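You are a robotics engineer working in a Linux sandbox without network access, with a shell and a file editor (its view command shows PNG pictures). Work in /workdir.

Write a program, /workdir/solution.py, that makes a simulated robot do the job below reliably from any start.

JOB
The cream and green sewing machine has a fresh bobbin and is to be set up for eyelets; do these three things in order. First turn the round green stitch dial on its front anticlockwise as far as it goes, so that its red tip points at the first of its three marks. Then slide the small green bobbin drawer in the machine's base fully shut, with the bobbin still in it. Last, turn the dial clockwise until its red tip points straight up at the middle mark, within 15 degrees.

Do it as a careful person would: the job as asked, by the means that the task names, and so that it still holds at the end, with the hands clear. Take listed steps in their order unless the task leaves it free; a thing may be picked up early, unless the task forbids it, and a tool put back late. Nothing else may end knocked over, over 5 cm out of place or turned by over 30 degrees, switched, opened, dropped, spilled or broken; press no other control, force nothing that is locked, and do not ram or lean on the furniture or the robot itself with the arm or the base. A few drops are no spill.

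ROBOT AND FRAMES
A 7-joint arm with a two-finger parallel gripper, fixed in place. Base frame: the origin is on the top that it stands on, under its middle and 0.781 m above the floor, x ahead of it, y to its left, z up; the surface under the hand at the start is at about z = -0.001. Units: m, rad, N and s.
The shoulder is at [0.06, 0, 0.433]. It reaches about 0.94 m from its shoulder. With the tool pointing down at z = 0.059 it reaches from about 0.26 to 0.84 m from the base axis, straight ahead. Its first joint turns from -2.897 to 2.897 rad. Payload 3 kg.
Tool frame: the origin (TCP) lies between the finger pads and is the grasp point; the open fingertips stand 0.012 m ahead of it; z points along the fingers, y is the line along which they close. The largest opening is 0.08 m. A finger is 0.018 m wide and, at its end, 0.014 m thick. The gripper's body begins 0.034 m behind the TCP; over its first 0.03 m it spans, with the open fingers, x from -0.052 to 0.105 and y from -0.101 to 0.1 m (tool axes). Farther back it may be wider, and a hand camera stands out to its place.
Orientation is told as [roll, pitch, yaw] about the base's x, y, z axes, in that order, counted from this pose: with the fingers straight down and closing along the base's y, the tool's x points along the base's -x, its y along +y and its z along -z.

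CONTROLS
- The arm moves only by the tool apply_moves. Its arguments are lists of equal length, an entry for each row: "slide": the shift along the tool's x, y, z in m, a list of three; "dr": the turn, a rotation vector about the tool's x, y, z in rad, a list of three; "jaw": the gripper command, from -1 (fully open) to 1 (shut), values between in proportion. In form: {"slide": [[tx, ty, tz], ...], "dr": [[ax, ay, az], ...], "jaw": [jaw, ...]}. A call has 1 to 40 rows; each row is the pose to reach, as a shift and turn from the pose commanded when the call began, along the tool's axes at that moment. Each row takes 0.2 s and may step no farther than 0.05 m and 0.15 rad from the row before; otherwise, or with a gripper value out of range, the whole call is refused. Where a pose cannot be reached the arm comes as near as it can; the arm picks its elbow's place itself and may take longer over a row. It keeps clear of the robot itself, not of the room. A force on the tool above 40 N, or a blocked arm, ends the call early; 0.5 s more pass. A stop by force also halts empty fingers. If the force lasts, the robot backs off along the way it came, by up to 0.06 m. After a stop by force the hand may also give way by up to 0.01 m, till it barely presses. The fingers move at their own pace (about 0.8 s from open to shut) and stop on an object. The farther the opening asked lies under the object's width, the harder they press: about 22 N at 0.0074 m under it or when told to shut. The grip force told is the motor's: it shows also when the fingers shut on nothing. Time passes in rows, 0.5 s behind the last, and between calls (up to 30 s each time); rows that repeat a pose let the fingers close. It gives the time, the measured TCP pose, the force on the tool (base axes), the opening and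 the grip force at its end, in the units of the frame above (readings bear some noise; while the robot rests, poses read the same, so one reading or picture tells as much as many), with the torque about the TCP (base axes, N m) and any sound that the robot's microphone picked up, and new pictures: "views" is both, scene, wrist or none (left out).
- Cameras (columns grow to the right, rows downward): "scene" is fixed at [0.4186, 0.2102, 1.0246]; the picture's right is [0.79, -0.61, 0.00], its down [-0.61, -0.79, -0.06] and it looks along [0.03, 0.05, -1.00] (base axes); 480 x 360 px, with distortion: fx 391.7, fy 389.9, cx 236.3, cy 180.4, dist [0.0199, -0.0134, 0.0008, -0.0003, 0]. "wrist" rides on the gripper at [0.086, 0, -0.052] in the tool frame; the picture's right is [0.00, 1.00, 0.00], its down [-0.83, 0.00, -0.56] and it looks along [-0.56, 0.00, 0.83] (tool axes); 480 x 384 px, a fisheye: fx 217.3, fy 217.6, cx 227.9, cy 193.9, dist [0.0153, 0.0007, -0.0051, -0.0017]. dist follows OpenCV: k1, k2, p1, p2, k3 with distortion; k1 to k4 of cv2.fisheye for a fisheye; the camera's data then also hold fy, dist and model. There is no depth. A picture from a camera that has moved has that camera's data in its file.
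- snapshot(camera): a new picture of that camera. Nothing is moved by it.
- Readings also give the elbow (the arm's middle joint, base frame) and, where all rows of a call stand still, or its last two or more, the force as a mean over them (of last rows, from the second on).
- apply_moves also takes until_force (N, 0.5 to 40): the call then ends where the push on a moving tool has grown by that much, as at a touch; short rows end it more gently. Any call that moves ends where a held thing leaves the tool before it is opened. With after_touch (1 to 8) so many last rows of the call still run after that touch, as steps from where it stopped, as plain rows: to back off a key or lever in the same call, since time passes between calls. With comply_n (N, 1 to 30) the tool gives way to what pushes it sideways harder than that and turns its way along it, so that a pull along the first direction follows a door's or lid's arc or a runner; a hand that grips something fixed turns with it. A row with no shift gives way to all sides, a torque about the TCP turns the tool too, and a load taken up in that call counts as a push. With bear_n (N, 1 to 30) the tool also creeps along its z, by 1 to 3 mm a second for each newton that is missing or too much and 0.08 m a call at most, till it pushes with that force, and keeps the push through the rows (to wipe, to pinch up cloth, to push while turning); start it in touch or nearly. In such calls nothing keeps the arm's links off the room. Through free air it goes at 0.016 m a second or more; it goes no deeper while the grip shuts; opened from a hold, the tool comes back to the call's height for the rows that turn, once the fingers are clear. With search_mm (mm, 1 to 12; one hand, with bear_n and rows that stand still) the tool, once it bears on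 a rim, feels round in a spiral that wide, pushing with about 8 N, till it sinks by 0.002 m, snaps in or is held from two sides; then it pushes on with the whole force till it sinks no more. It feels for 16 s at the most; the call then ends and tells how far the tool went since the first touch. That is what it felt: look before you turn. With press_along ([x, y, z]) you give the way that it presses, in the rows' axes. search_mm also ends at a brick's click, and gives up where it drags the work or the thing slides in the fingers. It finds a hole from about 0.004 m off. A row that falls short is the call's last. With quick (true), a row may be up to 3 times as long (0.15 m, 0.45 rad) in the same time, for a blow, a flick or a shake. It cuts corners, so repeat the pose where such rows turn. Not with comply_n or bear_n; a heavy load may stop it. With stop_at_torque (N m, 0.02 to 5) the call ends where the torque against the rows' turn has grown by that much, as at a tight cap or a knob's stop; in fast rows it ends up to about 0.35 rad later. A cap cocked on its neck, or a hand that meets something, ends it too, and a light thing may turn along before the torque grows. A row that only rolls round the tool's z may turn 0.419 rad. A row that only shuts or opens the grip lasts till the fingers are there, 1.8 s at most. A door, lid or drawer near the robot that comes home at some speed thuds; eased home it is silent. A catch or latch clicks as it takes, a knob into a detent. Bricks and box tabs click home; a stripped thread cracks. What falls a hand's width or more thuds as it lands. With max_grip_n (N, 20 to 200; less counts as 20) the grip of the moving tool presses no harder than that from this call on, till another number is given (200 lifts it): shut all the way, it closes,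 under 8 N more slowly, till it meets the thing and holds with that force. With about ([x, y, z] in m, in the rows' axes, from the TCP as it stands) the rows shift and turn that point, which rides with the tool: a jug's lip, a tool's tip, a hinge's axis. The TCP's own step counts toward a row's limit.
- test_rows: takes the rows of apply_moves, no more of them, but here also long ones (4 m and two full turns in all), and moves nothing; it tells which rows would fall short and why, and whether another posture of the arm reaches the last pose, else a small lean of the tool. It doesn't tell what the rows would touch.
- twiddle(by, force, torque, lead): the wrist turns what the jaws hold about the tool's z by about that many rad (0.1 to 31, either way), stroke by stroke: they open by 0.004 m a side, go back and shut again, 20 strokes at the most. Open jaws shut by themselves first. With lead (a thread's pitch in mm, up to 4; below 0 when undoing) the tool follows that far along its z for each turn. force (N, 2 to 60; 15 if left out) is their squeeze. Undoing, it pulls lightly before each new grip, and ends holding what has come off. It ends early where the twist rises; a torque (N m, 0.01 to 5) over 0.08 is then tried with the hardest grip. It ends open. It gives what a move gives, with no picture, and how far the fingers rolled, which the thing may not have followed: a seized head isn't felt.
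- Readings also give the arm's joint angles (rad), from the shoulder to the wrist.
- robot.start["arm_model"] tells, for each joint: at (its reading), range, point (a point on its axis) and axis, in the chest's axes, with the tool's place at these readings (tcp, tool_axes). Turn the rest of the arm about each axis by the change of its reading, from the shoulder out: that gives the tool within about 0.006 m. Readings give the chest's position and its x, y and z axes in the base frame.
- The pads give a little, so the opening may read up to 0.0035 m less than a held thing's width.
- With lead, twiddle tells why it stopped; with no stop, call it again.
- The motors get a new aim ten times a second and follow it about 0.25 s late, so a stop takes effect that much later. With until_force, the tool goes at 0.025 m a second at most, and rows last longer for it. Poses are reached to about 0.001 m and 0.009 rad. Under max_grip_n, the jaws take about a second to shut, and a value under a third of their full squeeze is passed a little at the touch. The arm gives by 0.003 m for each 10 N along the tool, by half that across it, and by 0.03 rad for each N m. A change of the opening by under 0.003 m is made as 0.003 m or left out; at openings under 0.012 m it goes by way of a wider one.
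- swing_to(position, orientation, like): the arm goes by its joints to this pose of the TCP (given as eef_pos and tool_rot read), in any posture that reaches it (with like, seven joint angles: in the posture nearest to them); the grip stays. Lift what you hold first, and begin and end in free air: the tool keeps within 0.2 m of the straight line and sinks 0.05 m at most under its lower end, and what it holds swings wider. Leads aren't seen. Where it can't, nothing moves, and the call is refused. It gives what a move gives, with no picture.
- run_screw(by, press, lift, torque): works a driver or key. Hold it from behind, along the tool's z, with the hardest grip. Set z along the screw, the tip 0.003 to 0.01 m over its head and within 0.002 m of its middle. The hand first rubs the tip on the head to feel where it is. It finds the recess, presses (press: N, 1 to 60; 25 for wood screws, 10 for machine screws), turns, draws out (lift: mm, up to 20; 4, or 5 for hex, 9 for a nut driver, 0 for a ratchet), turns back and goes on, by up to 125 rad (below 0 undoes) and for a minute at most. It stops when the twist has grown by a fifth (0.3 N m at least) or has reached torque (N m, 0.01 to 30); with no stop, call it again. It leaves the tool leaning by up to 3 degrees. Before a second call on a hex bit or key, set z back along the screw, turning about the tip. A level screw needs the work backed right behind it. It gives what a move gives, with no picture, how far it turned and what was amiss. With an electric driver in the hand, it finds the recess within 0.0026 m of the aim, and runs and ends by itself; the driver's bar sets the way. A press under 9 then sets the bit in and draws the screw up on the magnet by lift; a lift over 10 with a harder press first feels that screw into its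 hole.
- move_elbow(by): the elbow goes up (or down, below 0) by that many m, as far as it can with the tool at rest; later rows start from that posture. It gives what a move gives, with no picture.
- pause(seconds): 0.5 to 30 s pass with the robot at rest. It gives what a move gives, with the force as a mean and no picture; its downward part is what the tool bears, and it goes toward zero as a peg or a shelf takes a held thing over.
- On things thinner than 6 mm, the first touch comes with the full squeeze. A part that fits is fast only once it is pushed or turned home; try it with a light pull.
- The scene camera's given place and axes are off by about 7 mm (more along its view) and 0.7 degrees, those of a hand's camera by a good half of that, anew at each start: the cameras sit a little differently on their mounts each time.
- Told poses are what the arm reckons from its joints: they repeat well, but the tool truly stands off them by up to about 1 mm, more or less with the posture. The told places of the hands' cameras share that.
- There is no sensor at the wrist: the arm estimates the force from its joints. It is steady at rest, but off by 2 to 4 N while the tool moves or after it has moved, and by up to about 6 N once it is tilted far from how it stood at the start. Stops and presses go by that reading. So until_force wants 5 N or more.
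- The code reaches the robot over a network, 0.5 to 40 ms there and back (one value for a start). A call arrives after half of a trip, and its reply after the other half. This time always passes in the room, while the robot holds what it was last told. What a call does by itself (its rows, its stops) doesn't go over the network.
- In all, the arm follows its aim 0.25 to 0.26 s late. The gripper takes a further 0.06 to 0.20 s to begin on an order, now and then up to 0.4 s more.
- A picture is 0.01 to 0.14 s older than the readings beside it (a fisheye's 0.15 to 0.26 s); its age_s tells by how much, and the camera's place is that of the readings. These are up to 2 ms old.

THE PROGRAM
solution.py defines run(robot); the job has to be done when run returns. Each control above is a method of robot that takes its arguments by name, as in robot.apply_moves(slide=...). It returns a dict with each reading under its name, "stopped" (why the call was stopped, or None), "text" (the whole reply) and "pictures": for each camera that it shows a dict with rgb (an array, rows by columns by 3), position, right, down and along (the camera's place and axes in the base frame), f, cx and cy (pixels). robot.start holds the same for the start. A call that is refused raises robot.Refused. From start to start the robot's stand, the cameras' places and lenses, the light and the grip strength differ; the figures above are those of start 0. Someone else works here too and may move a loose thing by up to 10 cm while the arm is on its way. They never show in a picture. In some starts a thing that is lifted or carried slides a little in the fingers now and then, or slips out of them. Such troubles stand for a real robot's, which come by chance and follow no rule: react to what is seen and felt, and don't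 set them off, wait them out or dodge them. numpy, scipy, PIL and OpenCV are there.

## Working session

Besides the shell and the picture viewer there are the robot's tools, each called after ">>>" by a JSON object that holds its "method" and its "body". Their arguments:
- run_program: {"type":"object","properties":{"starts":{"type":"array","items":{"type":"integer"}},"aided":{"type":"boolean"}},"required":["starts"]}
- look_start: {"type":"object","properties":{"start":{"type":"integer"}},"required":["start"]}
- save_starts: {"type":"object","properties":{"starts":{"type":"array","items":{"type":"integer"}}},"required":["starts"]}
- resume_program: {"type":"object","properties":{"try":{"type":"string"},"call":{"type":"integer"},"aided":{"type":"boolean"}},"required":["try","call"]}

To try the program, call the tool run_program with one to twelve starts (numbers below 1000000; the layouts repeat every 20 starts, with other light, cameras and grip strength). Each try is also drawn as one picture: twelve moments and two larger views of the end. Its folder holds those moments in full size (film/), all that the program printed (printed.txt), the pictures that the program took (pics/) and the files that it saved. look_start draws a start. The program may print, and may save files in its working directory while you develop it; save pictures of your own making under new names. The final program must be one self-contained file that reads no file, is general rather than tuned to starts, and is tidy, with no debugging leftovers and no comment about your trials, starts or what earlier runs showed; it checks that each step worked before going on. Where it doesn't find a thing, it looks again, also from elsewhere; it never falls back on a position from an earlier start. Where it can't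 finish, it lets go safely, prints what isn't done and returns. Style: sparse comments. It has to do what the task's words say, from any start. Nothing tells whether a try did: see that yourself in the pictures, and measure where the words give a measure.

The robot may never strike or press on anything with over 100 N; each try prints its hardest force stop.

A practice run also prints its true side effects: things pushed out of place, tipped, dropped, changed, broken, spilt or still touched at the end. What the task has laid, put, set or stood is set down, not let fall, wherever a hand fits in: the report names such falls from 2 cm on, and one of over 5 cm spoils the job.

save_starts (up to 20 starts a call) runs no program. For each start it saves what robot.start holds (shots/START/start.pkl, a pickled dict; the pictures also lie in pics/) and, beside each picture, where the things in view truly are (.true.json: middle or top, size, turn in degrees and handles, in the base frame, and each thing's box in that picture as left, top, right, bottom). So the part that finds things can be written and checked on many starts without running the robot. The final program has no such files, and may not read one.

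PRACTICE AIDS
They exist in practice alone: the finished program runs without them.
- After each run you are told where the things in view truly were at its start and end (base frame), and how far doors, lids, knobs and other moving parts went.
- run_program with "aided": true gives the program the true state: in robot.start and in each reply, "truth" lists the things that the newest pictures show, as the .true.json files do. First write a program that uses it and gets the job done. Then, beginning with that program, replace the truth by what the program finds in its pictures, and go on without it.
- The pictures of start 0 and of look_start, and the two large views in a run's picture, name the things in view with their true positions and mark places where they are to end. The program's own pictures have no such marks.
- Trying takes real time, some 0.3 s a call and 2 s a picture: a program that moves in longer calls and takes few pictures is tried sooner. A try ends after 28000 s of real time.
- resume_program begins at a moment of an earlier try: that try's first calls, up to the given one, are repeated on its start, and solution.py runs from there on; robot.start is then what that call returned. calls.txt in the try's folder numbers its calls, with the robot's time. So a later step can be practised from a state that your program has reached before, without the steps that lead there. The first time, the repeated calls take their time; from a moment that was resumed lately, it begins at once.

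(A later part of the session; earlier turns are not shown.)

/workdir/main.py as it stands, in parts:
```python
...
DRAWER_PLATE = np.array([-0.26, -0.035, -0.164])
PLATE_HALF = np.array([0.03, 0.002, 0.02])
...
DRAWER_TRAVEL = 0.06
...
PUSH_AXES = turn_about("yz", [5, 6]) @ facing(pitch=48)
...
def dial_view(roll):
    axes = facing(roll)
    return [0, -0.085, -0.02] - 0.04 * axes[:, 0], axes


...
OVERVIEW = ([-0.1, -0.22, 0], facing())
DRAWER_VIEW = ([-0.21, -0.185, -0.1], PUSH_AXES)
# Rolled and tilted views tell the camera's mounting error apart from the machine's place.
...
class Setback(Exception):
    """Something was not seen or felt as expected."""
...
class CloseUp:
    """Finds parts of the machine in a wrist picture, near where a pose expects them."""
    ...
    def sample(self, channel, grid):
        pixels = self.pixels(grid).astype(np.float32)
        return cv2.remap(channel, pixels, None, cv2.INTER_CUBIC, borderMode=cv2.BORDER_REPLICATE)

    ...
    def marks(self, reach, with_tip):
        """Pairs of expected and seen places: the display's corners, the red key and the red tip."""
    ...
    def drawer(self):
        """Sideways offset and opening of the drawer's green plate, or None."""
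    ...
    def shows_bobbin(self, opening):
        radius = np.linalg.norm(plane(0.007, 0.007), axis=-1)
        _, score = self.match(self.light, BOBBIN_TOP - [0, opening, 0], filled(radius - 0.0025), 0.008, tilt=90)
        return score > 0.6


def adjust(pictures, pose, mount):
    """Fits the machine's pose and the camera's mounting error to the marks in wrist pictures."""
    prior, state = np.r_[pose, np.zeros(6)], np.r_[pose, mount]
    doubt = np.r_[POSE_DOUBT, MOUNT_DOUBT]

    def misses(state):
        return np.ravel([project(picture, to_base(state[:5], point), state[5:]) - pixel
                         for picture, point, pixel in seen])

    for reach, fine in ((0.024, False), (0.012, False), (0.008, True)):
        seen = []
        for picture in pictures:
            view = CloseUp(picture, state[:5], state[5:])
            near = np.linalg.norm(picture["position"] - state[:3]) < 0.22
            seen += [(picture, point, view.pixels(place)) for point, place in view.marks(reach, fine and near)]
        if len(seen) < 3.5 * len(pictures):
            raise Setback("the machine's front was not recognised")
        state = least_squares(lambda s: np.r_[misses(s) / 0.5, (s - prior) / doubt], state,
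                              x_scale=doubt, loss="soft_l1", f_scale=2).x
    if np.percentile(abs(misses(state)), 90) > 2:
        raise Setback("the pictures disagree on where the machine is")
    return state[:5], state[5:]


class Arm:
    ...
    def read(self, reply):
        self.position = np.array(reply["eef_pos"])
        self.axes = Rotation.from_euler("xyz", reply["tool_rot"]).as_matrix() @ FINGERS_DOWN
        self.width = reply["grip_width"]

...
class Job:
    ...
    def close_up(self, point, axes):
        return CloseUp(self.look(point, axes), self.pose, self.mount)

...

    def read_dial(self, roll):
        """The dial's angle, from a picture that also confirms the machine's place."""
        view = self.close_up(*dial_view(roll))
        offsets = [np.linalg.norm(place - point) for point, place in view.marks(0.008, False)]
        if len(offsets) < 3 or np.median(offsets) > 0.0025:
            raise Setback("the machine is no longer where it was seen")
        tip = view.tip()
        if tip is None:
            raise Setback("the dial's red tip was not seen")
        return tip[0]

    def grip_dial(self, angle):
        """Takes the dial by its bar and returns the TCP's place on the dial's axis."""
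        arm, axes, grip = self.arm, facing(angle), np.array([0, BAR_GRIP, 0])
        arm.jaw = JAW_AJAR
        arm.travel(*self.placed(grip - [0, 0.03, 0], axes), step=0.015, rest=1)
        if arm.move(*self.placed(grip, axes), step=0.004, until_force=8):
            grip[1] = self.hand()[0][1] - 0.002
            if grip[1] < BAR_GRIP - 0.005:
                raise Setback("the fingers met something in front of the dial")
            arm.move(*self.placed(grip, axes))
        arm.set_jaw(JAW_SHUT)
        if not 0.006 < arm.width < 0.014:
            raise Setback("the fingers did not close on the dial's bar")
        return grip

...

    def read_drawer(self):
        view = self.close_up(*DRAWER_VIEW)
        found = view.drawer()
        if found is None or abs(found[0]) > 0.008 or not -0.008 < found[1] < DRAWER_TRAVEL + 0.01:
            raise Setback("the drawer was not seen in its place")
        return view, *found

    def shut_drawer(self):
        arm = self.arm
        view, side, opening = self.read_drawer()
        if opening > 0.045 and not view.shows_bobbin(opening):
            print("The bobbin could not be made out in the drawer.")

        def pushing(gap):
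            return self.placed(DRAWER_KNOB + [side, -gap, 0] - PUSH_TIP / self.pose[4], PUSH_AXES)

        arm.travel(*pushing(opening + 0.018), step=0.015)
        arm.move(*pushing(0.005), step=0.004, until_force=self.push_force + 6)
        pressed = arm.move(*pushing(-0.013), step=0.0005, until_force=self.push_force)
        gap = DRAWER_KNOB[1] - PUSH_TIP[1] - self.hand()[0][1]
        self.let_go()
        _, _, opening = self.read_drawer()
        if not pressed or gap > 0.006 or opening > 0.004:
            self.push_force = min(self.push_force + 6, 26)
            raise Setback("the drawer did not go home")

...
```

>>> {"method": "run_program", "body": {"starts": [77,90], "aided": true}}

```text
start 77: the program ran to its end; ended at 137 s after 74 calls; force stops 0; side effects: none; picture: runs/012_start77/film.png
truly, at the start (base frame, m): sewing machine stitch dial middle [0.496, 0.251, 0.195], turned to 160.0 degrees (shut 0.0, open 160.0); bobbin case drawer middle [0.6, 0.5, 0.029], slid to 0.0554 (shut 0.0, open 0.06)
truly, at the end (base frame, m): sewing machine stitch dial middle [0.496, 0.251, 0.195], turned to 80.1 degrees (shut 0.0, open 160.0); bobbin case drawer middle [0.644, 0.466, 0.029], slid to 0.0 (shut 0.0, open 0.06); sewing machine start key middle [0.621, 0.382, 0.223], slid to -0.0 (shut 0.0, open 0.002); empty bobbin middle [0.43, 0.304, 0.0], turned 52.0 degrees; empty bobbin middle [0.403, 0.28, 0.0], turned 52.0 degrees; empty bobbin middle [0.377, 0.256, 0.0], turned 52.0 degrees; sewing machine middle [0.633, 0.322, 0.145], turned -128.0 degrees; thread spool middle [0.584, 0.252, 0.308], turned -111.0 degrees; needle bar middle [0.707, 0.416, 0.137], slid to -0.0 (shut 0.0, open 0.024); hand wheel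 middle [0.506, 0.153, 0.235], turned to -0.0 degrees (shut 0.0, open 360.0); bobbin winder start key middle [0.345, 0.159, 0.036], slid to -0.0 (shut 0.0, open 0.002); presser foot lifter middle [0.742, 0.435, 0.145], slid to 0.0 (shut 0.0, open 0.014); leather tab middle [0.668, 0.607, -0.003], turned 50.0 degrees; bobbin winder middle [0.356, 0.133, 0.021], turned -128.0 degrees; leather tab middle [0.705, 0.582, -0.003], turned 46.0 degrees; winder spindle middle [0.337, 0.09, 0.038], turned to 0.0 degrees (shut 0.0, open 360.0)
truly, parts that move: sewing machine stitch dial turns from 0 (shut) to 160 (open) degrees: 160 at the start, -0 to 160 on the way, 80.1 at the end; bobbin case drawer slides from 0 (shut) to 60 (open) mm: 55.4 at the start, -0 to 55.4 on the way, 0 at the end; hand wheel turns from 0 (shut) to 360 (open) degrees: -0 at the start, -0 to -0 on the way, -0 at the end; sewing machine start key slides from 0 (shut) to 2 (open) mm: -0 at the start, -0 to -0 on the way, -0 at the end; bobbin winder start key slides from 0 (shut) to 2 (open) mm: -0 at the start, -0 to -0 on the way, -0 at the end; winder spindle turns from 0 (shut) to 360 (open) degrees: 0 at the start, 0 to 0 on the way, 0 at the end; presser foot lifter slides from 0 (shut) to 14 (open) mm: 0.2 at the start, 0 to 0.2 on the way, 0 at the end; needle bar slides from 0 (shut) to 24 (open) mm: 0.2 at the start, 0 to 0.2 on the way, -0 at the end
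Setback: the drawer was not seen in its place
Setback: the machine is no longer where it was seen
Done: the drawer is shut and the dial points at the middle mark.

start 90: the program ran to its end; ended at 137 s after 74 calls; force stops 0; side effects: none; picture: runs/012_start90/film.png
truly, at the start (base frame, m): sewing machine stitch dial middle [0.536, 0.273, 0.191], turned to 160.0 degrees (shut 0.0, open 160.0); bobbin case drawer middle [0.643, 0.521, 0.026], slid to 0.0557 (shut 0.0, open 0.06); hand wheel middle [0.543, 0.175, 0.231], turned to -0.0 degrees (shut 0.0, open 360.0); thread spool middle [0.623, 0.273, 0.304], turned -112.0 degrees; sewing machine start key middle [0.662, 0.402, 0.219], slid to -0.0 (shut 0.0, open 0.002); bobbin winder start key middle [0.382, 0.184, 0.033], slid to -0.0 (shut 0.0, open 0.002); empty bobbin middle [0.416, 0.28, -0.003], turned 51.0 degrees; sewing machine middle [0.674, 0.342, 0.142], turned -129.0 degrees; winder spindle middle [0.374, 0.115, 0.035], turned to 0.0 degrees (shut 0.0, open 360.0); empty bobbin middle [0.443, 0.304, -0.003], turned 51.0 degrees; bobbin winder middle [0.393, 0.157, 0.017], turned -129.0 degrees; empty bobbin middle [0.47, 0.327, -0.003], turned 51.0 degrees; label maker power key middle [0.243, 0.04, 0.033], slid to -0.0 (shut 0.0, open 0.002)
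truly, at the end (base frame, m): sewing machine stitch dial middle [0.536, 0.273, 0.191], turned to 80.0 degrees (shut 0.0, open 160.0); bobbin case drawer middle [0.686, 0.486, 0.026], slid to 0.0 (shut 0.0, open 0.06); sewing machine start key middle [0.662, 0.402, 0.219], slid to -0.0 (shut 0.0, open 0.002); empty bobbin middle [0.47, 0.327, -0.003], turned 51.0 degrees; empty bobbin middle [0.443, 0.304, -0.003], turned 51.0 degrees; empty bobbin middle [0.416, 0.28, -0.003], turned 51.0 degrees; sewing machine middle [0.674, 0.342, 0.142], turned -129.0 degrees; thread spool middle [0.623, 0.273, 0.304], turned -112.0 degrees; needle bar middle [0.749, 0.434, 0.134], slid to -0.0 (shut 0.0, open 0.024); hand wheel middle [0.543, 0.175, 0.231], turned to -0.0 degrees (shut 0.0, open 360.0); bobbin winder start key middle [0.382, 0.184, 0.033], slid to -0.0 (shut 0.0, open 0.002); presser foot lifter middle [0.784, 0.453, 0.142], slid to 0.0 (shut 0.0, open 0.014); leather tab middle [0.712, 0.626, -0.007], turned 49.0 degrees; bobbin winder middle [0.393, 0.157, 0.017], turned -129.0 degrees; leather tab middle [0.749, 0.601, -0.007], turned 45.0 degrees; winder spindle middle [0.374, 0.115, 0.035], turned to 0.0 degrees (shut 0.0, open 360.0)
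truly, parts that move: sewing machine stitch dial turns from 0 (shut) to 160 (open) degrees: 160 at the start, -0 to 160 on the way, 80 at the end; bobbin case drawer slides from 0 (shut) to 60 (open) mm: 55.7 at the start, -0 to 55.7 on the way, 0 at the end; hand wheel turns from 0 (shut) to 360 (open) degrees: -0 at the start, -0 to -0 on the way, -0 at the end; sewing machine start key slides from 0 (shut) to 2 (open) mm: -0 at the start, -0 to -0 on the way, -0 at the end; bobbin winder start key slides from 0 (shut) to 2 (open) mm: -0 at the start, -0 to -0 on the way, -0 at the end; winder spindle turns from 0 (shut) to 360 (open) degrees: 0 at the start, 0 to 0 on the way, 0 at the end; label maker power key slides from 0 (shut) to 2 (open) mm: -0 at the start, -0 to -0 on the way, -0 at the end; presser foot lifter slides from 0 (shut) to 14 (open) mm: 0.2 at the start, 0 to 0.2 on the way, 0 at the end
Setback: the drawer was not seen in its place
Setback: the machine is no longer where it was seen
Done: the drawer is shut and the dial points at the middle mark.
```

```bash
cd /workdir && python - <<'EOF'
s=open('/workdir/main.py').read()
a=s.index('    def read_dial(self, roll):'); b=s.index('    def grip_dial(')
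s=s[:a]+'''    def read_dial(self, roll):
        """The dial's angle, from a picture that also confirms the machine's place."""
        for roll in (roll, roll - np.copysign(45, roll)):
            view = self.close_up(*dial_view(roll))
            offsets = [np.linalg.norm(place - point) for point, place in view.marks(0.008, False)]
            tip = len(offsets) >= 3 and np.median(offsets) < 0.0025 and view.tip()
            if tip:
                return tip[0]
        raise Setback("the dial was not seen in its place")

'''+s[b:]
a=s.index('    def read_drawer(self):'); b=s.index('    def shut_drawer(')
s=s[:a]+'''    def read_drawer(self):
        for point in DRAWER_VIEWS:
            view = self.close_up(point, PUSH_AXES)
            found = view.drawer()
            if found and abs(found[0]) < 0.008 and -0.008 < found[1] < DRAWER_TRAVEL + 0.01:
                return view, *found
        raise Setback("the drawer was not seen in its place")

'''+s[b:]
s=s.replace('DRAWER_VIEW = ([-0.21, -0.185, -0.1], PUSH_AXES)','DRAWER_VIEWS = [[-0.21, -0.185, -0.1], [-0.22, -0.22, -0.125]]')
open('/workdir/main.py','w').write(s)
EOF
cat > margins.py <<'EOF'
import sys,glob,pickle,numpy as np
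import main as m
from main import *
np.set_printoptions(precision=2,suppress=True,linewidth=250)
def edges(v,side,op):
    w,t,h=PLATE_HALF; mid=(DRAWER_PLATE+[side,-op,0])[None,None]
    def c(a,b,o): return float(np.clip([v.sample(v.red,mid+p+o)-v.sample(v.red,mid+p-o) for p in np.linspace(a,b,16)],-.3,.3).mean())
    return np.array([c([-w,0,-h/2],[-w,0,h],[-0.002,0,0]),c([w,0,-h/2],[w,0,h],[0.002,0,0]),c([-w,t,h],[w,t,h],[0,0.002,0.002])])
S=[]
f=CloseUp.match
def g(s,*a,**k):
    r=f(s,*a,**k); S.append(r[1]); return r
CloseUp.match=g
for fn in sorted(sum((glob.glob(f'runs/{a}*/log.pkl') for a in sys.argv[1:]),[])):
    st,P=pickle.load(open(fn,'rb')); out=[];mk=[];tp=[];of=[]
    for cam,r,pose,mount,loc in P:
        if not loc or cam!='wrist': continue
        v=CloseUp(r['pictures'][cam],pose,mount)
        if r['eef_pos'][2]<0.115:
            d=v.drawer()
            if d is None: out.append('None'); continue
            out.append(f'{1e3*d[1]:.1f} {edges(v,*d)}')
            if d[1]>.045: v.shows_bobbin(d[1]); out.append(f'bob {S[-1]:.2f}')
        else:
            S.clear(); M=v.marks(0.008,False); mk.append(S[:2]+[min(S[2:] or [0])]); of.append(1e3*np.median([np.linalg.norm(a-b) for a,b in M] or [9]))
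            S.clear(); v.tip(); tp.append(max(S))
    print(fn[5:-8],'key,disp,corner',np.min(mk,0),'off',round(max(of),1),'tip',round(min(tp),2),*out)
EOF
python margins.py 006 010_start63 010_start81 011; grep -h search runs/012*/log.txt
```

```text
search 0.71 [-16.17  -1.3    1.  ]
search 0.87 [ 0.43 -5.39  1.  ]
search 0.70 [-15.24  -2.48   1.  ]
search 0.87 [-0.45  0.24  1.  ]
search 0.88 [1.6  1.25 0.46]
search 0.88 [-1.62  1.    0.51]
search 0.75 [-2.41 -9.71  5.  ]
search 0.83 [  2.33 -15.52   5.  ]
search 0.76 [-2.41 -9.71  5.  ]
search 0.80 [ 1.1  -6.45  5.  ]
search 0.86 [1.31 0.09 0.06]
search 0.87 [0.01 2.27 0.11]Traceback (most recent call last):
  File "/workdir/margins.py", line 19, in <module>
    if r['eef_pos'][2]<0.115:
       ~^^^^^^^^^^^
KeyError: 'eef_pos'
```

```bash
cd /workdir && sed -i "s/r\['eef_pos'\]\[2\]<0.115/r['pictures'][cam]['along'][2]<-0.9/" margins.py && python margins.py 006 010_start63 010_start81 011
```

```text
006_start17 key,disp,corner [0.21 0.97 0.97] off 0.5 tip 0.93 54.5 [0.18 0.28 0.26] bob 0.96 -2.5 [0.18 0.18 0.24]
006_start21 key,disp,corner [0.22 0.95 0.92] off 0.6 tip 0.92 55.5 [0.21 0.27 0.26] bob 0.95 -1.0 [0.15 0.18 0.2 ]
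006_start4 key,disp,corner [0.22 0.97 0.96] off 0.3 tip 0.93 59.5 [0.16 0.25 0.27] bob 0.96 -0.5 [0.16 0.16 0.21]
006_start6 key,disp,corner [0.16 0.98 0.96] off 0.9 tip 0.93 60.0 [0.21 0.26 0.27] bob 0.97 -0.5 [0.18 0.15 0.21]
010_start63 key,disp,corner [0.24 0.97 0.96] off 0.4 tip 0.93 58.5 [0.15 0.21 0.25] bob 0.97 -1.0 [0.14 0.14 0.18]
010_start81 key,disp,corner [0.18 0.97 0.96] off 0.9 tip 0.93 56.0 [0.23 0.28 0.26] bob 0.97 0.5 [0.16 0.19 0.21]
011_start61 key,disp,corner [0.19 0.95 0.94] off 0.7 tip 0.93 54.5 [0.21 0.26 0.25] bob 0.94 -1.0 [0.15 0.15 0.19]
011_start66 key,disp,corner [0.24 0.98 0.95] off 0.5 tip 0.94 59.5 [0.2  0.24 0.26] bob 0.95 -1.0 [0.16 0.16 0.2 ]
```

```bash
cd /workdir && cat > fault2.py <<'EOF'

def _blind(name):
    f=getattr(CloseUp,name); n=[0]
    def g(s):
        if not J[0].located: return f(s)
        n[0]+=1
        return None if n[0]%2 else f(s)
    setattr(CloseUp,name,g)
_blind('tip'); _blind('drawer')
EOF
cat main.py dev.py fault2.py > solution.py
```

```text
(no output)
```

>>> {"method": "run_program", "body": {"starts": [41,49], "aided": true}}

```text
start 41: the program ran to its end; ended at 99 s after 56 calls; force stops 0; side effects: none; picture: runs/013_start41/film.png
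truly, at the start (base frame, m): sewing machine stitch dial middle [0.211, 0.573, 0.197], turned to 160.0 degrees (shut 0.0, open 160.0); bobbin case drawer middle [0.116, 0.825, 0.031], slid to 0.0556 (shut 0.0, open 0.06)
truly, at the end (base frame, m): sewing machine stitch dial middle [0.211, 0.573, 0.197], turned to 80.4 degrees (shut 0.0, open 160.0); bobbin case drawer middle [0.171, 0.83, 0.031], slid to 0.0 (shut 0.0, open 0.06); sewing machine start key middle [0.212, 0.753, 0.225], slid to -0.0 (shut 0.0, open 0.002); empty bobbin middle [0.127, 0.565, 0.003], turned 95.0 degrees; empty bobbin middle [0.124, 0.53, 0.003], turned 95.0 degrees; empty bobbin middle [0.121, 0.495, 0.003], turned 95.0 degrees; sewing machine middle [0.262, 0.718, 0.148], turned -85.0 degrees; thread spool middle [0.274, 0.633, 0.31], turned -67.0 degrees; needle bar middle [0.252, 0.837, 0.139], slid to -0.0 (shut 0.0, open 0.024); hand wheel middle [0.285, 0.508, 0.237], turned to 0.0 degrees (shut 0.0, open 360.0); sewing machine power switch middle [0.25, 0.507, 0.033], turned to -0.0 degrees (shut 0.0, open 50.0); bobbin winder start key middle [0.164, 0.402, 0.039], slid to -0.0 (shut 0.0, open 0.002); presser foot lifter middle [0.264, 0.875, 0.147], slid to 0.0 (shut 0.0, open 0.014); leather tab middle [0.092, 0.949, -0.001], turned 93.0 degrees; bobbin winder middle [0.19, 0.39, 0.023], turned -85.0 degrees; leather tab middle [0.136, 0.957, -0.001], turned 90.0 degrees
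truly, parts that move: sewing machine stitch dial turns from 0 (shut) to 160 (open) degrees: 160 at the start, -0 to 160 on the way, 80.4 at the end; bobbin case drawer slides from 0 (shut) to 60 (open) mm: 55.6 at the start, -0 to 55.6 on the way, 0 at the end; hand wheel turns from 0 (shut) to 360 (open) degrees: -0 at the start, -0 to -0 on the way, 0 at the end; sewing machine start key slides from 0 (shut) to 2 (open) mm: -0 at the start, -0 to -0 on the way, -0 at the end; sewing machine power switch turns from 0 (shut) to 50 (open) degrees: -0 at the start, -0 to -0 on the way, -0 at the end; presser foot lifter slides from 0 (shut) to 14 (open) mm: 0.2 at the start, 0 to 0.2 on the way, 0 at the end; bobbin winder start key slides from 0 (shut) to 2 (open) mm: -0 at the start, -0 to -0 on the way, -0 at the end; needle bar slides from 0 (shut) to 24 (open) mm: 0.2 at the start, 0 to 0.2 on the way, -0 at the end
Done: the drawer is shut and the dial points at the middle mark.

start 49: the program ran to its end; ended at 95 s after 56 calls; force stops 0; side effects: none; picture: runs/013_start49/film.png
truly, at the start (base frame, m): sewing machine stitch dial middle [0.606, 0.245, 0.199], turned to 160.0 degrees (shut 0.0, open 160.0); bobbin case drawer middle [0.733, 0.484, 0.033], slid to 0.0572 (shut 0.0, open 0.06); hand wheel middle [0.606, 0.147, 0.239], turned to -0.0 degrees (shut 0.0, open 360.0); thread spool middle [0.694, 0.237, 0.312], turned -116.0 degrees; sewing machine start key middle [0.743, 0.363, 0.227], slid to -0.0 (shut 0.0, open 0.002); bobbin winder start key middle [0.447, 0.169, 0.04], slid to -0.0 (shut 0.0, open 0.002); winder spindle middle [0.432, 0.101, 0.042], turned to 0.0 degrees (shut 0.0, open 360.0); empty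 bobbin middle [0.488, 0.262, 0.004], turned 46.0 degrees; bobbin winder middle [0.455, 0.142, 0.025], turned -134.0 degrees; sewing machine middle [0.75, 0.303, 0.149], turned -134.0 degrees; sewing machine power switch middle [0.583, 0.173, 0.035], turned to -0.0 degrees (shut 0.0, open 50.0); empty bobbin middle [0.517, 0.283, 0.004], turned 46.0 degrees; empty bobbin middle [0.546, 0.304, 0.004], turned 46.0 degrees; label maker power key middle [0.295, 0.037, 0.04], slid to -0.0 (shut 0.0, open 0.002)
truly, at the end (base frame, m): sewing machine stitch dial middle [0.607, 0.245, 0.199], turned to 80.2 degrees (shut 0.0, open 160.0); bobbin case drawer middle [0.774, 0.444, 0.033], slid to 0.0 (shut 0.0, open 0.06); sewing machine start key middle [0.744, 0.363, 0.227], slid to -0.0 (shut 0.0, open 0.002); empty bobbin middle [0.546, 0.304, 0.004], turned 46.0 degrees; empty bobbin middle [0.517, 0.283, 0.004], turned 46.0 degrees; empty bobbin middle [0.488, 0.262, 0.004], turned 46.0 degrees; sewing machine middle [0.75, 0.303, 0.149], turned -134.0 degrees; thread spool middle [0.694, 0.237, 0.312], turned -117.0 degrees; needle bar middle [0.833, 0.388, 0.141], slid to -0.0 (shut 0.0, open 0.024); hand wheel middle [0.606, 0.147, 0.239], turned to -0.0 degrees (shut 0.0, open 360.0); sewing machine power switch middle [0.583, 0.173, 0.035], turned to -0.0 degrees (shut 0.0, open 50.0); bobbin winder start key middle [0.447, 0.169, 0.04], slid to -0.0 (shut 0.0, open 0.002); presser foot lifter middle [0.869, 0.404, 0.149], slid to 0.0 (shut 0.0, open 0.014); leather tab middle [0.812, 0.582, 0.001], turned 44.0 degrees; bobbin winder middle [0.455, 0.142, 0.025], turned -134.0 degrees; leather tab middle [0.847, 0.554, 0.001], turned 41.0 degrees
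truly, parts that move: sewing machine stitch dial turns from 0 (shut) to 160 (open) degrees: 160 at the start, -0 to 160 on the way, 80.2 at the end; bobbin case drawer slides from 0 (shut) to 60 (open) mm: 57.2 at the start, -0 to 57.2 on the way, 0 at the end; hand wheel turns from 0 (shut) to 360 (open) degrees: -0 at the start, -0 to -0 on the way, -0 at the end; sewing machine start key slides from 0 (shut) to 2 (open) mm: -0 at the start, -0 to -0 on the way, -0 at the end; bobbin winder start key slides from 0 (shut) to 2 (open) mm: -0 at the start, -0 to -0 on the way, -0 at the end; winder spindle turns from 0 (shut) to 360 (open) degrees: 0 at the start, 0 to 0 on the way, 0 at the end; sewing machine power switch turns from 0 (shut) to 50 (open) degrees: -0 at the start, -0 to -0 on the way, -0 at the end; label maker power key slides from 0 (shut) to 2 (open) mm: -0 at the start, -0 to -0 on the way, -0 at the end
Done: the drawer is shut and the dial points at the middle mark.
```

```bash
cd /workdir && python margins.py 013; grep -h -E "read_dial|drawer|locate|refused|thud" runs/013*/log.txt | cut -c1-150
```

```text
013_start41 key,disp,corner [0.14 0.96 0.92] off 0.6 tip 0.93 54.0 [0.17 0.25 0.27] bob 0.95 54.5 [0.26 0.29 0.19] bob 0.96 -1.0 [0.16 0.18 0.2 ] -2.0 [0.17 0.16 0.21]
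013_start49 key,disp,corner [0.17 0.97 0.96] off 0.5 tip 0.93 56.0 [0.18 0.25 0.27] bob 0.97 57.0 [0.28 0.3  0.24] bob 0.96 -1.5 [0.14 0.15 0.2 ] 0.0 [0.16 0.16 0.19]
locate [ 0.29  0.03 -0.33] 0.07 0.995 [-0.53 -1.45 -3.29  0.98  0.1   3.96]
read_dial 81
read_dial -81
drawer None
drawer [-2.  54.5]
drawer None
drawer [-2. -2.]
read_dial -80
read_dial 1
locate [-1.06  1.28 -0.06] 0.33 0.992 [ 0.61 -3.8  -6.66 -1.97  7.8   9.99]
read_dial 80
read_dial -80
drawer None
drawer [-2. 57.]
drawer None
drawer [-2.  0.]
read_dial -80
read_dial 1
```

```bash
cd /workdir && cp main.py solution.py && python -m pyflakes solution.py 2>&1 | head; awk 'length>120' solution.py; sed -n '/^class Arm/,$p' solution.py | sed -n 1,150p
```

```text
python3.13: No module named pyflakes
class Arm:
    """Straight moves to base-frame poses. Rows count from the commanded pose, which is tracked here."""

    def __init__(self, robot):
        self.robot, self.jaw = robot, JAW_OPEN
        self.read(robot.start)
        self.aim, self.aim_axes = self.position, self.axes

    def read(self, reply):
        self.position = np.array(reply["eef_pos"])
        self.axes = Rotation.from_euler("xyz", reply["tool_rot"]).as_matrix() @ FINGERS_DOWN
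        self.width = reply["grip_width"]

    def move(self, position, axes, step=0.03, turn=0.12, rest=0, trust=0.0, **options):
        """Returns why the move was stopped, or None. trust pulls the tracked pose toward the measured one."""
        while True:
            shift = self.aim_axes.T @ (position - self.aim)
            twist = Rotation.from_matrix(self.aim_axes.T @ axes).as_rotvec()
            count = int(max(np.linalg.norm(shift) / step, np.linalg.norm(twist) / turn)) + 1
            parts = np.minimum(np.arange(1, count + rest + 1) / count, 1)[:40, None]
            reply = self.robot.apply_moves(slide=(parts * shift).tolist(), dr=(parts * twist).tolist(),
                                           jaw=[self.jaw] * len(parts), **options)
            self.read(reply)
            if reply["stopped"]:
                self.aim, self.aim_axes = self.position, self.axes
                return reply["stopped"]
            aim = self.aim + self.aim_axes @ (parts[-1] * shift)
            aim_axes = self.aim_axes @ Rotation.from_rotvec(parts[-1] * twist).as_matrix()
            lag = Rotation.from_matrix(aim_axes.T @ self.axes).as_rotvec()
            self.aim = aim + trust * (self.position - aim)
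            self.aim_axes = aim_axes @ Rotation.from_rotvec(trust * lag).as_matrix()
            if count + rest <= 40:
                return None

    def travel(self, position, axes, **options):
        self.confirm(position, self.move(position, axes, trust=0.3, **options))

    def confirm(self, position, stopped):
        if stopped or np.linalg.norm(self.position - position) > 0.01:
            self.aim, self.aim_axes = self.position, self.axes
            raise Setback(f"the hand did not get where it was sent ({stopped or 'fell short'})")

    def swing(self, position, axes):
        """Rises, then crosses over the work into an elbow-up posture with the wrist unwound."""
        if self.aim[2] < position[2] - 0.005:
            self.move(np.r_[self.aim[:2], position[2]], self.aim_axes)
        orientation = Rotation.from_matrix(axes @ FINGERS_DOWN).as_euler("xyz")
        posture = [float(np.arctan2(position[1], position[0])), -0.2, 0, 2.3, 0, 1, -0.3]
        try:
            reply = self.robot.swing_to(position=position.tolist(), orientation=orientation.tolist(), like=posture)
        except self.robot.Refused:
            self.aim, self.aim_axes = self.position, self.axes
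        else:
            self.read(reply)
            self.aim, self.aim_axes = position, axes
            self.confirm(position, reply["stopped"])
        self.travel(position, axes, rest=2)

    def set_jaw(self, jaw):
        self.jaw = jaw
        self.move(self.aim, self.aim_axes, max_grip_n=30)

    def picture(self, camera):
        return self.robot.snapshot(camera=camera)["pictures"][camera]


class Job:
    def __init__(self, robot):
        self.arm = Arm(robot)
        self.pose, self.mount = None, np.zeros(6)
        self.in_front = self.located = False
        self.push_force = 10

    def heading(self):
        return turn_about("z", np.degrees(self.pose[3]))

    def placed(self, point, axes):
        return to_base(self.pose, point), self.heading() @ axes

    def hand(self):
        """The TCP's place in the machine frame, and the hand's roll as a dial angle."""
        up = self.heading().T @ self.arm.axes[:, 0]
        place = self.heading().T @ (self.arm.position - self.pose[:3]) / self.pose[4]
        return place, np.degrees(np.arctan2(up[0], up[2]))

    def look(self, point, axes):
        self.arm.jaw = JAW_OPEN
        self.arm.travel(*self.placed(point, axes), rest=2)
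        return self.arm.picture("wrist")

    def close_up(self, point, axes):
        return CloseUp(self.look(point, axes), self.pose, self.mount)

    def spot_from_above(self):
        """Rough pose of the machine. While it is not clearly seen, the hand looks too, from high up."""
        def search(picture):
            return ColourMatch(picture, TOP_PATCHES).search(np.array([0.2, 0, DIAL_HEIGHT, 0, 1]), 0.81, np.pi, 0.03)

        arm = self.arm
        scene = arm.picture("scene")
        bearing = np.degrees(np.arctan2(scene["position"][1], scene["position"][0]))
        best = search(scene)
        for aside in (0, -25, 25):
            if best[1] > 0.76:
                break
            arm.swing(*(turn_about("z", bearing + aside) @ part for part in LOOKOUT))
            best = max(best, search(arm.picture("wrist")), search(arm.picture("scene")), key=lambda found: found[1])
        if best[1] < 0.69:
            raise Setback("the sewing machine was not found")
        return best[0]

    def spot_from_front(self):
        picture = self.look(*OVERVIEW)
        pose, score = ColourMatch(picture, FRONT_PATCHES).search(self.pose, 0.135, 0.54, 0.015)
        return (picture, pose) if score > 0.62 else None

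    def locate(self):
        arm = self.arm
        found = self.in_front and self.spot_from_front()
        if not found:
            if self.in_front:
                arm.travel(*self.placed(*ABOVE_FRONT))
                self.in_front = False
            self.pose = self.spot_from_above()
            arm.swing(*self.placed(*ABOVE_FRONT))
            self.in_front = True
            found = self.spot_from_front()
        if not found:
            raise Setback("the machine's front was not found")
        overview, pose = found
        self.pose, _ = adjust([overview], pose, self.mount)
        pictures = [overview] + [self.look(*view) for view in SURVEY_VIEWS]
        self.pose, self.mount = adjust(pictures, self.pose, self.mount)
        self.located = True

    def read_dial(self, roll):
        """The dial's angle, from a picture that also confirms the machine's place."""
        for roll in (roll, roll - np.copysign(45, roll)):
            view = self.close_up(*dial_view(roll))
            offsets = [np.linalg.norm(place - point) for point, place in view.marks(0.008, False)]
            tip = len(offsets) >= 3 and np.median(offsets) < 0.0025 and view.tip()
            if tip:
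                return tip[0]
        raise Setback("the dial was not seen in its place")

    def grip_dial(self, angle):
        """Takes the dial by its bar and returns the TCP's place on the dial's axis."""
        arm, axes, grip = self.arm, facing(angle), np.array([0, BAR_GRIP, 0])
        arm.jaw = JAW_AJAR
        arm.travel(*self.placed(grip - [0, 0.03, 0], axes), step=0.015, rest=1)
```

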